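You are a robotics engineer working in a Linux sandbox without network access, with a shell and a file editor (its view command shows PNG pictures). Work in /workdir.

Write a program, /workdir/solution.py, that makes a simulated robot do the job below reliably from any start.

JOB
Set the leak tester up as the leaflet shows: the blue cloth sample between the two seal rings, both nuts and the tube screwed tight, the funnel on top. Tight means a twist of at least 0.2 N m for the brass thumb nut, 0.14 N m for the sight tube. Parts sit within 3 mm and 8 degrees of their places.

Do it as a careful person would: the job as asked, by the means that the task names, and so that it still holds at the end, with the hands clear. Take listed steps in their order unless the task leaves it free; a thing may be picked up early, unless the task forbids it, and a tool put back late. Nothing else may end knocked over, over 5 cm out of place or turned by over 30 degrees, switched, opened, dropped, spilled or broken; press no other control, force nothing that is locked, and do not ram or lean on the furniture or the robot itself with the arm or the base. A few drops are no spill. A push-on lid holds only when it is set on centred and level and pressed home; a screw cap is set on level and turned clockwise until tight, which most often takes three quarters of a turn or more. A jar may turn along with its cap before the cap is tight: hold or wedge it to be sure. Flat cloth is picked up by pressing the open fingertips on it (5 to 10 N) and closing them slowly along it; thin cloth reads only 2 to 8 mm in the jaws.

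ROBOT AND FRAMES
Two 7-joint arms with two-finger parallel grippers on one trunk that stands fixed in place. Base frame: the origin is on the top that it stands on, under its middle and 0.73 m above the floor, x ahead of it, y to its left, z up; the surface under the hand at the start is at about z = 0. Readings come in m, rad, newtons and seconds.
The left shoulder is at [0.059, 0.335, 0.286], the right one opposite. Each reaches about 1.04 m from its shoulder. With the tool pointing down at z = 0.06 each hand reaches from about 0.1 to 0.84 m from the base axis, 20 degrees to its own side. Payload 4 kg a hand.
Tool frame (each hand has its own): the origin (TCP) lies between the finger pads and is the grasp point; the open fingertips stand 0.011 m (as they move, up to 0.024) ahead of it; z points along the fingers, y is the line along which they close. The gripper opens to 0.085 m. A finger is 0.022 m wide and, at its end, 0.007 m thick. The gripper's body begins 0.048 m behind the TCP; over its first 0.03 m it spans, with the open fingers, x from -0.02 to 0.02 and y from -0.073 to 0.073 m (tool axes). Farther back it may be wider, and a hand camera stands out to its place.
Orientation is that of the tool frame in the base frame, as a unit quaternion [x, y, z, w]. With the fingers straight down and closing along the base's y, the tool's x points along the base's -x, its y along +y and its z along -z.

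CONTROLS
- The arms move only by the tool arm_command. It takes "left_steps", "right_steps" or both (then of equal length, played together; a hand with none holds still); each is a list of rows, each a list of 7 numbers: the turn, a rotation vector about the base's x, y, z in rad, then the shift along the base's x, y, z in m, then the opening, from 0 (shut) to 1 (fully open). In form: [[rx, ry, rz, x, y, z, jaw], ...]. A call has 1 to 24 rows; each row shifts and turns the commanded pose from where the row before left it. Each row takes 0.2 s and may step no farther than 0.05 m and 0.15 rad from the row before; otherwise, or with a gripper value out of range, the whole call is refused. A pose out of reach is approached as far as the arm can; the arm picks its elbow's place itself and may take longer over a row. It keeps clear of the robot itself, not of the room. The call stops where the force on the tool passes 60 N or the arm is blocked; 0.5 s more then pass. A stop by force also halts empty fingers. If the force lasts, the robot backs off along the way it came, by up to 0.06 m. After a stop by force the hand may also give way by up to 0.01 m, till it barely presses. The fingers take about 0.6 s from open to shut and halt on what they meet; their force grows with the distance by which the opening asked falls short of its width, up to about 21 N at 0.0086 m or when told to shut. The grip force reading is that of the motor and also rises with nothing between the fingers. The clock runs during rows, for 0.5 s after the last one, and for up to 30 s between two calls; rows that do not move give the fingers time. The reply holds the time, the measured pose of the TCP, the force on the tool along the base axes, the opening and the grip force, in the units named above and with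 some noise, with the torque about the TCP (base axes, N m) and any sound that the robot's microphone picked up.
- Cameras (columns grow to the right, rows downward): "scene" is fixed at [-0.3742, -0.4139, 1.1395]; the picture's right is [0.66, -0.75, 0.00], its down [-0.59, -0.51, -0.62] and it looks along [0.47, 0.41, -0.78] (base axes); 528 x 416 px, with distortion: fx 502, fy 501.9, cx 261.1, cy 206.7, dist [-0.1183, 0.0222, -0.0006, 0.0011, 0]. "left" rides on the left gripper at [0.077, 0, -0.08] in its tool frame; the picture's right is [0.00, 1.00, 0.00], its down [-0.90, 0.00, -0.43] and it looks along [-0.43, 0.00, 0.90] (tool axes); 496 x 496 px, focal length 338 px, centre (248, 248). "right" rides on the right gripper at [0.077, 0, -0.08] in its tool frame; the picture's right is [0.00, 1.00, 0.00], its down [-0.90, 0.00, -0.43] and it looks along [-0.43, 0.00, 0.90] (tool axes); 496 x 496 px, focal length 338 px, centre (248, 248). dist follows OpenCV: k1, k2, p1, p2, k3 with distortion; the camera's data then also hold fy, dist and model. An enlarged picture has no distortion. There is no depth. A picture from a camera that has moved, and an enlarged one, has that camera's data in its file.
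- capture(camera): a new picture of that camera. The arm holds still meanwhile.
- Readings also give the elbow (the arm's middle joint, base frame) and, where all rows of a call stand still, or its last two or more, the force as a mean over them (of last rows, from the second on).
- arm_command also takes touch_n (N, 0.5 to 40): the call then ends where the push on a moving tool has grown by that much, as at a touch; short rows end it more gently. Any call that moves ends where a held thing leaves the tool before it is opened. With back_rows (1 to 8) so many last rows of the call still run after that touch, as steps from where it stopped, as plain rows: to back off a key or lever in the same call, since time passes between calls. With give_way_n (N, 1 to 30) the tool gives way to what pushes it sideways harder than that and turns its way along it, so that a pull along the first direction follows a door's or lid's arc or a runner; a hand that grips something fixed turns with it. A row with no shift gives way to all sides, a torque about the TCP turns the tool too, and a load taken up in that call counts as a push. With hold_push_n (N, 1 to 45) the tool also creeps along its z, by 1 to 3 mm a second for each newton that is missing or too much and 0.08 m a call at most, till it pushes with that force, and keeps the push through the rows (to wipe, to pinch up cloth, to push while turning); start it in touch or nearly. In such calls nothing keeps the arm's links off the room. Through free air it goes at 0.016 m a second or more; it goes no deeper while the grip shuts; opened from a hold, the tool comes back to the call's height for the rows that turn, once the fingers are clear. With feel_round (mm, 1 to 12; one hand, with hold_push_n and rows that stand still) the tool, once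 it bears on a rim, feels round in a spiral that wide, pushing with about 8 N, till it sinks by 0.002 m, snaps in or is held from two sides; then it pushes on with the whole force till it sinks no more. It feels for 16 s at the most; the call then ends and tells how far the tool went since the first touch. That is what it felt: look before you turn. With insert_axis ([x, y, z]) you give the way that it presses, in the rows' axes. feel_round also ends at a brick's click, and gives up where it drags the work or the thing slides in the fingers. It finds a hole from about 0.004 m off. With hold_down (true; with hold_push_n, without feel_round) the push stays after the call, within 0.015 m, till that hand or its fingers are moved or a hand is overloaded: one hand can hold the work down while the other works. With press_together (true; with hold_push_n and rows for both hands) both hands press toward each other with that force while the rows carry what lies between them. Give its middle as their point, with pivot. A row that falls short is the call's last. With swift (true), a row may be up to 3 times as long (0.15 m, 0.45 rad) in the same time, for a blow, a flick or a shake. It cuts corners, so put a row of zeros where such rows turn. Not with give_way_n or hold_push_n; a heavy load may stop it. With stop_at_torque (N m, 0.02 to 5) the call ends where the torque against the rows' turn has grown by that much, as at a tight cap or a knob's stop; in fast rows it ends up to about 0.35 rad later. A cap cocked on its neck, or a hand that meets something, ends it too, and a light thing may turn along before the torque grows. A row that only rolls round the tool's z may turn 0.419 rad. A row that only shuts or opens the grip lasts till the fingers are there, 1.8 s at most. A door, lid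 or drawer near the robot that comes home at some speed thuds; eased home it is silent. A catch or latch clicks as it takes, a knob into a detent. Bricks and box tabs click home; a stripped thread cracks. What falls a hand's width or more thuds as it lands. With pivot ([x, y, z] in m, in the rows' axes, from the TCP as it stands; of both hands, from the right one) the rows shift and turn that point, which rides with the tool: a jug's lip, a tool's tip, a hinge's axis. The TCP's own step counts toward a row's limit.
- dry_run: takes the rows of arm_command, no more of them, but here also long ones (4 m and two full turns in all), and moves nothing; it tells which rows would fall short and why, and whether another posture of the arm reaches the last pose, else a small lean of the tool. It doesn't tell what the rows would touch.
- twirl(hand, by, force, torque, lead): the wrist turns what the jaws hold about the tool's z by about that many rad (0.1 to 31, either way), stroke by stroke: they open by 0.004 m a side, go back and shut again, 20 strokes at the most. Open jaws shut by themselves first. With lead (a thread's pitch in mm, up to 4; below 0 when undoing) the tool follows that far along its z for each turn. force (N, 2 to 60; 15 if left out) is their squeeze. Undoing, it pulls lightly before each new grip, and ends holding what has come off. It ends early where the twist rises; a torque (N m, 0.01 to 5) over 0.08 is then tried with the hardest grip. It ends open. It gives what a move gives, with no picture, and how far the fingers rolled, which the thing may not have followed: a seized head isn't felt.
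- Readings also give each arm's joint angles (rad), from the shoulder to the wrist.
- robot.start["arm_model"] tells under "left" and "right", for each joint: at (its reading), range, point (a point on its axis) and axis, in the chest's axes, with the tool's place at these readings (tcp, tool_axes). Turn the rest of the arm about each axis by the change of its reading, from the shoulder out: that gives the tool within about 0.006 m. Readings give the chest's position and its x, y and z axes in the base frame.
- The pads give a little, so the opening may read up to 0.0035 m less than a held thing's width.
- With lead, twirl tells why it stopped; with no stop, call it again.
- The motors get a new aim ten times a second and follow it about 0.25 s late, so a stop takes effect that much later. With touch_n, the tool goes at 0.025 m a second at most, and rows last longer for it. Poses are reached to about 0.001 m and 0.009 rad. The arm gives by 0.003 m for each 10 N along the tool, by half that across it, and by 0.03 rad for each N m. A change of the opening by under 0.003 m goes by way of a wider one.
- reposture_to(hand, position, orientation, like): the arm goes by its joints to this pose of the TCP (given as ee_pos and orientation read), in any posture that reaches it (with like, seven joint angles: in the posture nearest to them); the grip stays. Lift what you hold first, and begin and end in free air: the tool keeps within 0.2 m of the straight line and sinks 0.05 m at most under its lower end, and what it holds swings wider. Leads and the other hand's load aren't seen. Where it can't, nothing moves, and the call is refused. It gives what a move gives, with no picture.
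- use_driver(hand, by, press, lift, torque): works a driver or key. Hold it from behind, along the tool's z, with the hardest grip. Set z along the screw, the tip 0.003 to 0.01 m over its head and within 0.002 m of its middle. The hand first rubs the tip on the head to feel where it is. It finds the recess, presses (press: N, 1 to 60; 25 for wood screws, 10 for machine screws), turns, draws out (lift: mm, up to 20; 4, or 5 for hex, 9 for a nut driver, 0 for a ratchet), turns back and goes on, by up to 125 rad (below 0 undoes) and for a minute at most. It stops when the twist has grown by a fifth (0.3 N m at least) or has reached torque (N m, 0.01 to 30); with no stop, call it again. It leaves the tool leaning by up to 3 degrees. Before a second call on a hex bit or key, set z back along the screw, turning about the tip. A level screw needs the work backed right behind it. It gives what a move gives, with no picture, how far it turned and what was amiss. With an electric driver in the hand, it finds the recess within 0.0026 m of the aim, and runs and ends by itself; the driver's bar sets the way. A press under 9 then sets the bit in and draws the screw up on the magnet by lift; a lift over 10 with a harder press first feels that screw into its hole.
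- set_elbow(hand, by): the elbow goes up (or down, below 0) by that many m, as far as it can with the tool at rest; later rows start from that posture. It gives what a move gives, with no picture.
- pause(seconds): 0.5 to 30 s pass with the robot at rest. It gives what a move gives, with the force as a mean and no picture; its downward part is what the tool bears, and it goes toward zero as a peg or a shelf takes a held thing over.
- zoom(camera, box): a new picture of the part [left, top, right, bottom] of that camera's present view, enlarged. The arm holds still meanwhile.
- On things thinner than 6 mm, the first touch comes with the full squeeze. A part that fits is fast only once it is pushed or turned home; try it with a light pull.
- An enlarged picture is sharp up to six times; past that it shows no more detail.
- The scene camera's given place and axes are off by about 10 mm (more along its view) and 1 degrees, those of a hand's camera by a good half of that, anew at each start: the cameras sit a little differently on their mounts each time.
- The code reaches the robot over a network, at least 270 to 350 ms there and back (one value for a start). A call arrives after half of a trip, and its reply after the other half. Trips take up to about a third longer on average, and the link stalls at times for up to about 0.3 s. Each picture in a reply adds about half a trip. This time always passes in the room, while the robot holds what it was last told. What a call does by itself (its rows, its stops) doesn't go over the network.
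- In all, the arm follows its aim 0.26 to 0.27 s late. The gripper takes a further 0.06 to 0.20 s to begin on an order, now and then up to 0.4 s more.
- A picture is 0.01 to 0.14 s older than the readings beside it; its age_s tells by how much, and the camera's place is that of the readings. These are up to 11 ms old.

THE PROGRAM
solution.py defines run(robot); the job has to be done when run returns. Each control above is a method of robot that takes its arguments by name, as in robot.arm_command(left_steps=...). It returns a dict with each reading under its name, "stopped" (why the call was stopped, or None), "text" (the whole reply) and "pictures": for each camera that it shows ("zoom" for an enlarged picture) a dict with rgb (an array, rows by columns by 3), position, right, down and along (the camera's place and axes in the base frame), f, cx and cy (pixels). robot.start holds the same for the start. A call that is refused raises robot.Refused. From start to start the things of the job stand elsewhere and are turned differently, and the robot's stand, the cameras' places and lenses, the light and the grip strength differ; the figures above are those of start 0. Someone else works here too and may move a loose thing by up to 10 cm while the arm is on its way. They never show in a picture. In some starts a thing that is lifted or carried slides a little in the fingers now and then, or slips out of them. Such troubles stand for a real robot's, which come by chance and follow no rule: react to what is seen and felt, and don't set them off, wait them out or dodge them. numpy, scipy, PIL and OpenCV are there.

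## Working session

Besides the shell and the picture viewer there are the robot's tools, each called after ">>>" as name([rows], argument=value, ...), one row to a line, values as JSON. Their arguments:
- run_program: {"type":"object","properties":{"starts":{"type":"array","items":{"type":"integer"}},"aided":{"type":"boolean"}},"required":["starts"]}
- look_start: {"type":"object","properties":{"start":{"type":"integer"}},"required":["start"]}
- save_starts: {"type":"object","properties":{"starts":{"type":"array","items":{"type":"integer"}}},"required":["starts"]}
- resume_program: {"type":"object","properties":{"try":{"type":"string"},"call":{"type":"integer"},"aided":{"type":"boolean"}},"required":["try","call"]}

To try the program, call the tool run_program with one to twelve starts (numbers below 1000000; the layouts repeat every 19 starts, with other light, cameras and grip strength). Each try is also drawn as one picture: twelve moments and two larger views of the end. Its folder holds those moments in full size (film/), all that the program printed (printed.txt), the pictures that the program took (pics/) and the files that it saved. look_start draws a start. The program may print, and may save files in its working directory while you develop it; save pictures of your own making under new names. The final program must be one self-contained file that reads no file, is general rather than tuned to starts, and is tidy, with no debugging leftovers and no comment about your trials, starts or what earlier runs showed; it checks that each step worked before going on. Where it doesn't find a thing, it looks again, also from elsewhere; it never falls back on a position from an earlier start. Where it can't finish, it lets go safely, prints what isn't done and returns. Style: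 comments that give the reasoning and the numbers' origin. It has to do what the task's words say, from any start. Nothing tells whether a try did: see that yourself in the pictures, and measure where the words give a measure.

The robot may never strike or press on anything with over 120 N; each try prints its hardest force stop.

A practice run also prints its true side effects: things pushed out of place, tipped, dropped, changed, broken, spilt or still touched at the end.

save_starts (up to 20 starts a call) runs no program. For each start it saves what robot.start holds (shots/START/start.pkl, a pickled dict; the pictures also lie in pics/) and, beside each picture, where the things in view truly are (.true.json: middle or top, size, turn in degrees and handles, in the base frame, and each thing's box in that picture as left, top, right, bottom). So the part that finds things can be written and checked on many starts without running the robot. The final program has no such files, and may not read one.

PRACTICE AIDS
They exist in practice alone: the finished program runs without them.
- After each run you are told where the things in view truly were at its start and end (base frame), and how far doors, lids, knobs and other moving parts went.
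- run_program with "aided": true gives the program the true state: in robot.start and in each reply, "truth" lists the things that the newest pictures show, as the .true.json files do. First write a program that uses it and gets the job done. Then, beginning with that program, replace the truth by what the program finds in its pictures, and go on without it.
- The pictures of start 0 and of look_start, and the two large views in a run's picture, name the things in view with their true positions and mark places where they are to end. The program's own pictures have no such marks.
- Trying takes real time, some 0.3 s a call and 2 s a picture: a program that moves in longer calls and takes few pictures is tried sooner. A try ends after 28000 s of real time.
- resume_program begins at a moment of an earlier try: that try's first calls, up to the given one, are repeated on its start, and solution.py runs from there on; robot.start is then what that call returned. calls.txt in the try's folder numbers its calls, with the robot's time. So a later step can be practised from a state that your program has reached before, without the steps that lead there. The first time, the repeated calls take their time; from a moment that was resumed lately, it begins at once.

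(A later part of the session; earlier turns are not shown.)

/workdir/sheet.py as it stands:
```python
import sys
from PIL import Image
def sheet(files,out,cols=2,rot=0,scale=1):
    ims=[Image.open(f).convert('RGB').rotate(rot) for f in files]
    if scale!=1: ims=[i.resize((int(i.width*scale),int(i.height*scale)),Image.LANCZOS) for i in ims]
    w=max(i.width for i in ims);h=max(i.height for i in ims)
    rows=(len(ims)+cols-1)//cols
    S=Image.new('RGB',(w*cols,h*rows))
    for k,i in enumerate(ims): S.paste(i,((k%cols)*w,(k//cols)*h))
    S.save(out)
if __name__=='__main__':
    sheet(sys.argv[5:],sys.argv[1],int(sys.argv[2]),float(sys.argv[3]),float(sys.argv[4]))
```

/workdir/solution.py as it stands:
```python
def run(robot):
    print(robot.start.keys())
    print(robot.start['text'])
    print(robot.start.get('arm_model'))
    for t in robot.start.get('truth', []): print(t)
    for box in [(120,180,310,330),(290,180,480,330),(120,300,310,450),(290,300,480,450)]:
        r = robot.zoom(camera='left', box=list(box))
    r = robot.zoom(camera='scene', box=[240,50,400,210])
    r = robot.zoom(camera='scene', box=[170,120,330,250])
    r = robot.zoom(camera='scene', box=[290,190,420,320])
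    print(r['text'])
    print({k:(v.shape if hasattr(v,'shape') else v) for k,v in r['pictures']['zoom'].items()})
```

View /workdir/v/c.png

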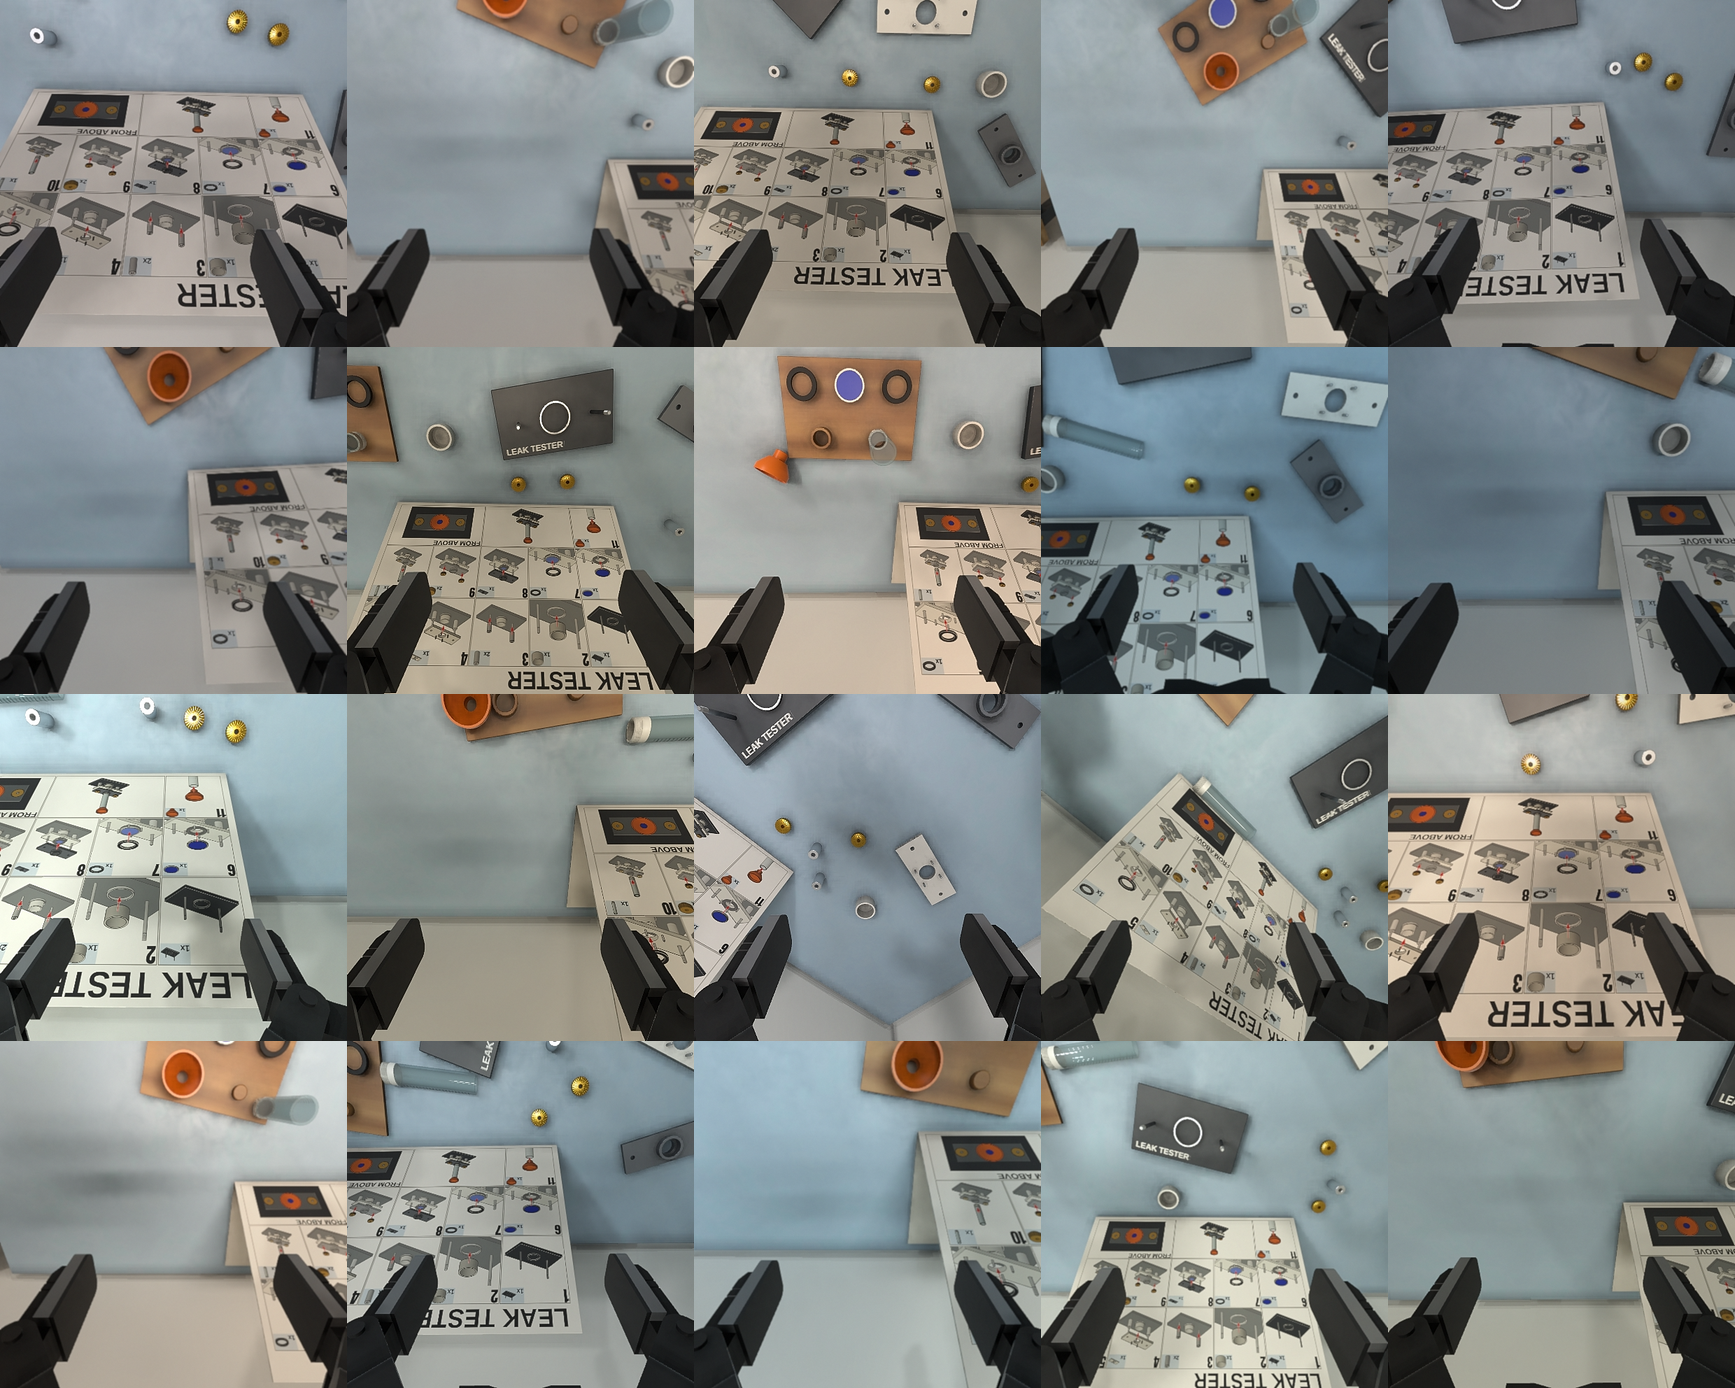

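```bash
cd /workdir; mkdir -p dev; cat > dev/lib0.py <<'EOF'
import numpy as np, pickle, math
from scipy.spatial.transform import Rotation as Rot
DOWN=np.array([[-1.,0,0],[0,1,0],[0,0,-1]])
def rz(a): return Rot.from_rotvec([0,0,a]).as_matrix()
def ry(a): return Rot.from_rotvec([0,a,0]).as_matrix()
def down(yaw,lean=0): return rz(yaw)@ry(lean)@DOWN
LOG=[]
class H:
    def __init__(s,robot,side):
        s.r=robot;s.side=side;s.jaw=1.0;s.upd(robot.start)
    def upd(s,r):
        s.last=r
        if s.side+'_ee_pos' in r:
            s.p=np.array(r[s.side+'_ee_pos']);s.R=Rot.from_quat(r[s.side+'_orientation']).as_matrix();s.q=r[s.side+'_joint angles']
            s.f=np.array(r[s.side+'_contact_force']);s.m=np.array(r[s.side+'_moment']);s.gap=r[s.side+'_finger_gap']
        return r
    def rows(s,p,R,step=.04,turn=.13):
        d=np.array(p)-s.p; w=Rot.from_matrix(R@s.R.T).as_rotvec()
        n=max(1,math.ceil(np.linalg.norm(d)/step),math.ceil(np.linalg.norm(w)/turn))
        return [list(map(float,[*(w/n),*(d/n),s.jaw]))]*n
    def cmd(s,rows,**k):
        for i in range(0,len(rows),24):
            r=s.upd(s.r.arm_command(**{s.side+'_steps':rows[i:i+24]},**k))
            if r['stopped']: print('stopped',r['stopped']);break
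        return r
    def go(s,p,R=None,step=.04,**k):
        R=s.R if R is None else R
        r=s.cmd(s.rows(p,R,step),**k)
        print(s.side,'go',np.round(p,4),'err',np.round((s.p-p)*1e3,1),np.round(Rot.from_matrix(R@s.R.T).as_rotvec(),3),'q',s.q,'f',s.f,'t',r['clock'],list(r['pictures']))
        return r
    def grip(s,jaw):
        s.jaw=jaw; r=s.cmd([[0,0,0,0,0,0,jaw]]);print('gap',s.gap,r[s.side+'_finger_force']);return r
    def cap(s,tag=''):
        r=s.upd(s.r.capture(camera=s.side));LOG.append((tag,r));return r['pictures'][s.side]
    def zoom(s,pic,P,half,tag=''):
        d=np.array(P)-pic['position'];z=d@pic['along']
        u=pic['cx']+pic['f']*(d@pic['right'])/z;v=pic['cy']+pic['f']*(d@pic['down'])/z
        h=max(42,pic['f']*half/z)
        u=np.clip(u,h,496-h);v=np.clip(v,h,496-h)
        r=s.r.zoom(camera=s.side,box=[int(u-h),int(v-h),int(u+h),int(v+h)]);LOG.append((tag,r));return r['pictures']['zoom']
def save():
    pickle.dump(LOG,open('log.pkl','wb'))
EOF
cat > dev/e1.py <<'EOF'
def aim(P,yaw,lean,dist):
    R=down(yaw,lean); along=R@np.array([-.43,0,.903]); cam=np.array(P)-along*dist
    return cam-R@np.array([.077,0,-.08]),R
def run(robot):
    L=H(robot,'left');Rr=H(robot,'right')
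    r=Rr.go([.3,-.4,.3]);print(r['text'])
    B=np.array([.387,.124,.012])
    for yaw,lean,dist in [(0,0,.3),(0,.44,.35),(-.7,0,.3),(-1.4,0,.3),(.5,0,.3),(-.3,-.2,.28)]:
        p,R=aim(B,yaw,lean,dist)
        print(robot.dry_run(left_steps=L.rows(p,R))['text'])
        L.go(p,R);pic=L.cap('base');L.zoom(pic,B,.035,'ring');L.zoom(pic,B,.11,'basez')
    print(LOG[-1][1]['text']);print(LOG[-3][1]['text'])
    L.go([.3,.25,.3],down(0))
    for n,P,half in [('cup',[.279,.314,.013],.035),('post',[.239,.094,.02],.035),('nut',[.358,.384,.007],.03),('splate',[.374,.485,.011],.085)]:
        for lean in (0,-.4):
            p,R=aim(P,0,lean,.27)
            L.go(p,R);pic=L.cap(n);L.zoom(pic,P,half,n+'z')
    L.go([.3,.45,.35],down(0,.44));L.cap('w')
    L.go([.2,.55,.35],down(0,.44));L.cap('w')
    for n,P,half in [('ring',[.249,-.086,.019],.035),('hoop',[.264,-.155,.019],.035),('funnel',[.346,-.182,.034],.04),('tube',[.326,-.054,.078],.09)]:
        for lean in (0,-.5):
            p,R=aim(P,0.3,lean,.35)
            Rr.go(p,R);pic=Rr.cap(n);Rr.zoom(pic,P,half,n+'z')
    save()
EOF
cat dev/lib0.py dev/e1.py > solution.py
```

```text
(no output)
```

>>> run_program(starts=[0], aided=true)

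```text
start 0: the program ran to its end; ended at 84 s after 84 calls; force stops 0; side effects: none; picture: runs/003_start0/film.png
truly, at the start (base frame, m): tester base middle [0.387, 0.124, 0.049], turned 94.0 degrees; drip cup middle [0.279, 0.314, 0.013], turned 17.0 degrees; spacer post middle [0.239, 0.094, 0.02], turned -11.0 degrees; spacer post middle [0.218, 0.225, 0.02], turned 91.0 degrees; seal ring middle [0.249, -0.086, 0.019], turned -77.0 degrees; seal ring middle [0.279, -0.223, 0.019], turned -77.0 degrees; sample hoop middle [0.264, -0.155, 0.019], turned -77.0 degrees; socket plate middle [0.374, 0.485, 0.011], turned -25.0 degrees; funnel middle [0.346, -0.182, 0.034], turned -77.0 degrees; brass thumb nut middle [0.396, 0.327, 0.007], turned 36.0 degrees; brass thumb nut middle [0.358, 0.384, 0.007], turned -118.0 degrees; sight tube middle [0.326, -0.054, 0.078], turned -104.0 degrees; tester leaflet middle [0.564, 0.198, 0.133], turned -91.0 degrees; parts board middle [0.3, -0.147, 0.014], turned -77.0 degrees
truly, at the end (base frame, m): tester base middle [0.387, 0.124, 0.049], turned 94.0 degrees; drip cup middle [0.279, 0.314, 0.013], turned 17.0 degrees; spacer post middle [0.239, 0.094, 0.02], turned -11.0 degrees; spacer post middle [0.218, 0.225, 0.02], turned 91.0 degrees; pinned plate middle [0.139, 0.47, 0.011], turned -140.0 degrees; seal ring middle [0.249, -0.086, 0.019], turned -77.0 degrees; seal ring middle [0.279, -0.223, 0.019], turned -77.0 degrees; sample hoop middle [0.264, -0.155, 0.019], turned -77.0 degrees; socket plate middle [0.374, 0.485, 0.011], turned -25.0 degrees; funnel middle [0.346, -0.182, 0.034], turned -77.0 degrees; brass thumb nut middle [0.396, 0.327, 0.007], turned 36.0 degrees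; brass thumb nut middle [0.358, 0.384, 0.007], turned -118.0 degrees; sight tube middle [0.326, -0.054, 0.078], turned -104.0 degrees; parts board middle [0.3, -0.147, 0.014], turned -77.0 degrees
9  0.4] [ 0.004  0.002 -0.002] q [-0.075, 0.532, -1.517, 2.176, 0.634, 1.03, 1.347] f [ 0.3 -0.1 -0.4] t 37.4 []
left go [0.1392 0.094  0.1557] err [-1.  -1.2  1.8] [0.001 0.001 0.004] q [0.812, 0.351, -1.141, 2.367, 0.853, 1.004, 0.576] f [ 0.6  0.  -0.4] t 40.0 []
left go [0.3189 0.384  0.1708] err [-120.8 -197.9   -7.7] [-0.004  0.263  0.002] q [-0.363, 0.4, -1.878, 2.531, 0.843, 0.934, 1.018] f [ 1.1  0.3 -0.2] t 43.6 []
left go [0.2582 0.384  0.1427] err [ -59.3 -196.1   20.5] [-0.006 -0.137 -0.001] q [-0.374, 0.407, -1.887, 2.534, 0.846, 0.939, 1.016] f [-0.2  0.3 -0.2] t 45.5 []
left go [0.3349 0.485  0.1748] err [-130.  -288.    -9.7] [-0.012  0.247  0.   ] q [-0.45, 0.447, -1.925, 2.529, 0.843, 0.972, 1.072] f [-0.1  0.   0.9] t 47.5 []
left go [0.2742 0.485  0.1467] err [ -68.5 -285.7   19.8] [-0.012 -0.153 -0.   ] q [-0.464, 0.456, -1.941, 2.531, 0.843, 0.983, 1.073] f [0.6 0.9 0.2] t 49.4 []
left go [0.3  0.45 0.35] err [3.1 1.3 0.3] [ 0.004  0.    -0.001] q [-1.176, 0.752, -1.682, 1.55, 0.532, 2.049, 2.618] f [ 0.4 -0.7 -0.3] t 53.2 []
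left go [0.2  0.55 0.35] err [-2.9  5.1  2.1] [-0.002  0.002 -0.002] q [-1.686, 0.689, -1.763, 1.67, 0.632, 2.051, 3.033] f [-0.3 -0.1  0.2] t 55.2 []
right go [ 0.1788 -0.1077  0.255 ] err [-0.6  6.3 -1. ] [0.008 0.001 0.001] q [-1.107, 0.047, -2.171, 2.07, 0.049, 1.105, 2.353] f [-1.  -0.4 -0.5] t 58.3 []
right go [ 0.0793 -0.1385  0.1909] err [ 1.9 -5.   0.2] [-0.006  0.002 -0.004] q [-0.899, 0.031, -3.051, 2.491, 0.623, 0.929, 0.852] f [ 0.1 -0.2 -0.9] t 61.6 []
right go [ 0.1938 -0.1767  0.255 ] err [-2.8 -0.9 -1.6] [-0.003 -0.007  0.003] q [-0.667, 0.576, -2.108, 2.19, 0.501, 1.306, 1.775] f [0.1 0.5 0.1] t 65.2 []
right go [ 0.0943 -0.2075  0.1909] err [26.5 10.5 18.8] [ 0.047 -0.133  0.001] q [-0.794, 0.363, -2.775, 2.532, 0.555, 1.079, 1.134] f [-0.3 -0.4 -0.5] t 67.6 []
right go [ 0.2758 -0.2037  0.27  ] err [ 4.5 -2.8  0.3] [-0.002 -0.01  -0.003] q [-0.668, 0.778, -2.028, 2.037, 0.672, 1.524, 1.904] f [ 0.1 -0.2  0.3] t 70.5 []
right go [ 0.1763 -0.2345  0.2059] err [23.2  7.6 22.9] [ 0.04  -0.117  0.   ] q [-2.117, 0.518, -3.06, 2.532, 0.356, 0.853, 2.295] f [0.6 0.1 0.2] t 76.6 []
right go [ 0.2558 -0.0757  0.314 ] err [ 3.3  3.1 -2.5] [-0.004 -0.001 -0.001] q [-1.698, -0.079, -2.485, 1.777, -0.054, 1.3, 2.667] f [-0.2 -0.7  0. ] t 79.5 []
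right go [ 0.1563 -0.1065  0.2499] err [-2.  -0.7  0.2] [ 0.001 -0.001  0.006] q [-1.346, 0.176, -3.058, 2.349, 0.621, 0.984, 1.367] f [-0.2 -1.7 -0.1] t 82.7 []
```

```bash
cd /workdir; head -c 6000 runs/003_start0/printed.txt; ls runs/003_start0 runs/003_start0/pics | grep -v json | tr '\n' ' '; head -20 runs/003_start0/calls.txt | cut -c1-200
```

```text
right go [ 0.3 -0.4  0.3] err [-0.1 -2.4  1. ] [0. 0. 0.] q [-1.545, 0.698, -2.061, 1.965, 0.602, 1.555, 2.496] f [-0.5  0.7  0. ] t 4.5 []
clock: 4.5
left_ee_pos: [0.4336, 0.153, 0.3485]
left_orientation: [0.0, 1.0, 0.0, 0.0]
left_contact_force: [-0.3, 0.5, 0.3]
left_moment: [0.02, -0.01, -0.02]
left_finger_gap: 0.0853
left_finger_force: 0.0
left_joint angles: [-0.145, 0.347, -0.843, 1.422, 0.258, 1.485, 2.45]
left_elbow: [0.1954, 0.3578, 0.6825]
right_ee_pos: [0.2999, -0.4024, 0.301]
right_orientation: [0.0, 1.0, 0.0, 0.0]
right_contact_force: [-0.5, 0.7, 0.0]
right_moment: [0.01, 0.01, 0.0]
right_finger_gap: 0.0852
right_finger_force: 0.1
right_joint angles: [-1.545, 0.698, -2.061, 1.965, 0.602, 1.555, 2.496]
right_elbow: [0.0526, -0.5959, 0.6128]
right joints allow a turn about the tool's z of: [6.283, -1.222]
chest position: [0.0001, 0.0, 0.2858]
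chest axes: [[1.0, 0.0, 0.0], [0.0, 1.0, 0.0], [0.0, 0.0, 1.0]]
every row is in reach
left go [0.335  0.124  0.2029] err [-0.7 -0.3 -0.9] [-0.002  0.002  0.   ] q [-0.028, 0.325, -0.848, 1.967, 0.295, 0.977, 2.18] f [ 0.4 -0.4 -0.4] t 6.7 []
every row is in reach
left go [0.421  0.124  0.2569] err [0.9 0.8 1.5] [ 0.004 -0.001 -0.001] q [-0.016, 0.724, -0.796, 1.269, 0.204, 1.674, 2.4] f [-0.6  0.1 -1.1] t 9.9 []
every row is in reach
left go [0.3472 0.1575 0.2029] err [-0.1 -1.3 -0.4] [-0.005  0.004  0.002] q [-0.298, 0.398, -1.108, 1.984, 0.429, 1.016, 2.829] f [-0.8 -0.8  0.7] t 13.7 []
every row is in reach
left go [0.3782 0.1752 0.2029] err [1.1 1.3 0.5] [ 0.007 -0.004 -0.006] q [-0.463, 0.939, -1.709, 1.925, 0.929, 1.463, 3.063] f [-0.5 -0.2 -0.1] t 17.3 []
every row is in reach
left go [0.3414 0.0991 0.2029] err [-1.8 -1.3 -0.7] [ 0.001 -0.006  0.005] q [-0.15, 0.541, -1.21, 1.899, 0.562, 1.107, 1.365] f [-0.1 -0.1 -1.5] t 22.8 []
every row is in reach
left go [0.3136 0.1467 0.1728] err [1.9 0.4 0.1] [ 0.004 -0.002 -0.001] q [-0.429, 0.515, -1.504, 2.26, 0.883, 0.887, 1.82] f [0.6 1.  1. ] t 26.7 []
1.86 times; it has an f, cx and cy of its own
taken
left go [0.3  0.25 0.3 ] err [ 0.5 -1.4  2.3] [ 0.002  0.004 -0.002] q [-1.028, 0.583, -2.004, 1.958, 0.527, 1.466, 2.033] f [-1.2  0.4 -0.2] t 30.0 []
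left go [0.2399 0.314  0.1768] err [-2.7  5.9 -2.2] [-0.006 -0.004 -0.002] q [-1.213, 0.728, -1.979, 2.431, 0.724, 1.171, 1.922] f [ 0.1 -0.1  0.6] t 31.7 []
left go [0.1792 0.314  0.1487] err [48.8  3.6 21.3] [-0.009 -0.336  0.002] q [-1.264, 0.696, -2.068, 2.506, 0.749, 1.11, 1.854] f [-0.1  1.   0.5] t 33.7 []
left go [0.1999 0.094  0.1838] err [ 2.4 -1.9  0.4] [ 0.004  0.002 -0.002] q [-0.075, 0.532, -1.517, 2.176, 0.634, 1.03, 1.347] f [ 0.3 -0.1 -0.4] t 37.4 []
left go [0.1392 0.094  0.1557] err [-1.  -1.2  1.8] [0.001 0.001 0.004] q [0.812, 0.351, -1.141, 2.367, 0.853, 1.004, 0.576] f [ 0.6  0.  -0.4] t 40.0 []
left go [0.3189 0.384  0.1708] err [-120.8 -197.9   -7.7] [-0.004  0.263  0.002] q [-0.363, 0.4, -1.878, 2.531, 0.843, 0.934, 1.018] f [ 1.1  0.3 -0.2] t 43.6 []
left go [0.2582 0.384  0.1427] err [ -59.3 -196.1   20.5] [-0.006 -0.137 -0.001] q [-0.374, 0.407, -1.887, 2.534, 0.846, 0.939, 1.016] f [-0.2  0.3 -0.2] t 45.5 []
left go [0.3349 0.485  0.1748] err [-130.  -288.    -9.7] [-0.012  0.247  0.   ] q [-0.45, 0.447, -1.925, 2.529, 0.843, 0.972, 1.072] f [-0.1  0.   0.9] t 47.5 []
left go [0.2742 0.485  0.1467] err [ -68.5 -285.7   19.8] [-0.012 -0.153 -0.   ] q [-0.464, 0.456, -1.941, 2.531, 0.843, 0.983, 1.073] f [0.6 0.9 0.2] t 49.4 []
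left go [0.3  0.45 0.35] err [3.1 1.3 0.3] [ 0.004  0.    -0.001] q [-1.176, 0.752, -1.682, 1.55, 0.532, 2.049, 2.618] f [ 0.4 -0.7 -0.3] t 53.2 []
left go [0.2  0.55 0.35] err [-2.9  5.1  2.1] [-0.002  0.002 -0.002] q [-1.686, 0.689, -1.763, 1.67, 0.632, 2.051, 3.033] f [-0.3 -0.1  0.2] t 55.2 []
right go [ 0.1788 -0.1077  0.255 ] err [-0.6  6.3 -1. ] [0.008 0.001 0.001] q [-1.107, 0.047, -2.171, 2.07, 0.049, 1.105, 2.353] f [-1.  -0.4 -0.5] t 58.3 []
right go [ 0.0793 -0.1385  0.1909] err [ 1.9 -5.   0.2] [-0.006  0.002 -0.004] q [-0.899, 0.031, -3.051, 2.491, 0.623, 0.929, 0.852] f [ 0.1 -0.2 -0.9] t 61.6 []
right go [ 0.1938 -0.1767  0.255 ] err [-2.8 -0.9 -1.6] [-0.003 -0.007  0.003] q [-0.667, 0.576, -2.108, 2.19, 0.501, 1.306, 1.775] f [0.1 0.5 0.1] t 65.2 []
right go [ 0.0943 -0.2075  0.1909] err [26.5 10.5 18.8] [ 0.047 -0.133  0.001] q [-0.794, 0.363, -2.775, 2.532, 0.555, 1.079, 1.134] f [-0.3 -0.4 -0.5] t 67.6 []
right go [ 0.2758 -0.2037  0.27  ] err [ 4.5 -2.8  0.3] [-0.002 -0.01  -0.003] q [-0.668, 0.778, -2.028, 2.037, 0.672, 1.524, 1.904] f [ 0.1 -0.2  0.3] t 70.5 []
right go [ 0.1763 -0.2345  0.2059] err [23.2  7.6 22.9] [ 0.04  -0.117  0.   ] q [-2.117, 0.518, -3.06, 2.532, 0.356, 0.853, 2.295] f [0.6 0.1 0.2] t 76.6 []
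right go [ 0.2558 -0.0757  0.314 ] err [ 3.3  3.1 -2.5] [-0.004 -0.001 -0.001] q [-1.698, -0.079, -2.485, 1.777, -0.054, 1.3, 2.667] f [-0.2 -0.7  0. ] t 79.5 []
right go [ 0.1563 -0.1065  0.2499] err [-2.  -0.7  0.2] [ 0.001 -0.001  0.006] q [-1.346, 0.176, -3.058, 2.349, 0.621, 0.984, 1.367] f [-0.2 -1.7 -0.1] t 82.7 []
runs/003_start0: calls.txt film film.png log.pkl pics printed.txt solution.py  runs/003_start0/pics: 000_left.png 000_right.png 000_scene.png 005_left.png 006_zoom.png 007_zoom.png 010_left.png 011_zoom.png 012_zoom.png 016_left.png 017_zoom.png 018_zoom.png 021_left.png 022_zoom.png 023_zoom.png 027_left.png 028_zoom.png 029_zoom.png 033_left.png 034_zoom.png 035_zoom.png 039_left.png 040_zoom.png 042_left.png 043_zoom.png 046_left.png 047_zoom.png 049_left.png 050_zoom.png 053_left.png 054_zoom.png 056_left.png 057_zoom.png 059_left.png 060_zoom.png 063_left.png 064_zoom.png 066_left.png 069_left.png 071_right.png 072_zoom.png 075_right.png 076_zoom.png 078_right.png 079_zoom.png 082_right.png 083_zoom.png 085_right.png 086_zoom.png 089_right.png 090_zoom.png 092_right.png 093_zoom.png 096_right.png 097_zoom.png 1 4.5 s arm_command
2 4.8 s dry_run
3 6.7 s arm_command
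4 7.0 s capture
5 7.4 s zoom
6 7.8 s zoom
7 8.2 s dry_run
8 9.9 s arm_command
9 10.2 s capture
10 10.6 s zoom
11 11.0 s zoom
12 11.4 s dry_run
13 13.7 s arm_command
14 14.0 s capture
15 14.4 s zoom
16 14.9 s zoom
17 15.3 s dry_run
18 17.3 s arm_command
19 17.6 s capture
20 18.1 s zoom
```

View /workdir/runs/003_start0/film.png

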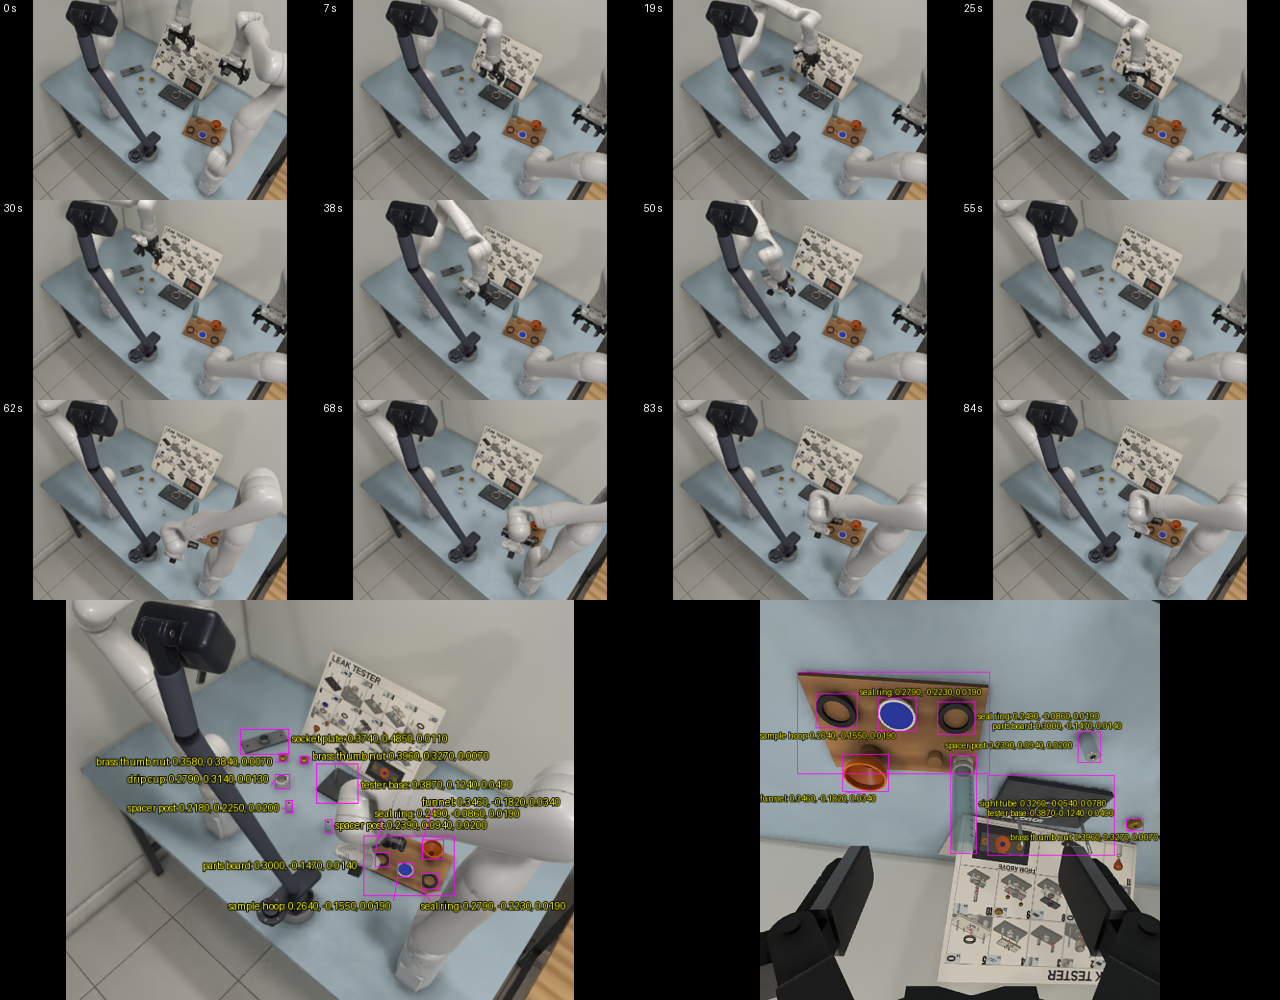

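```bash
cd /workdir; P=runs/003_start0/pics; python3 sheet.py v/a.png 3 180 1 $P/006_zoom.png $P/007_zoom.png $P/035_zoom.png $P/040_zoom.png $P/047_zoom.png $P/050_zoom.png $P/054_zoom.png $P/060_zoom.png $P/069_left.png;  python3 sheet.py v/b.png 4 180 0.9 $P/072_zoom.png $P/076_zoom.png $P/079_zoom.png $P/083_zoom.png $P/086_zoom.png $P/090_zoom.png $P/093_zoom.png $P/097_zoom.png
```

```text
(no output)
```

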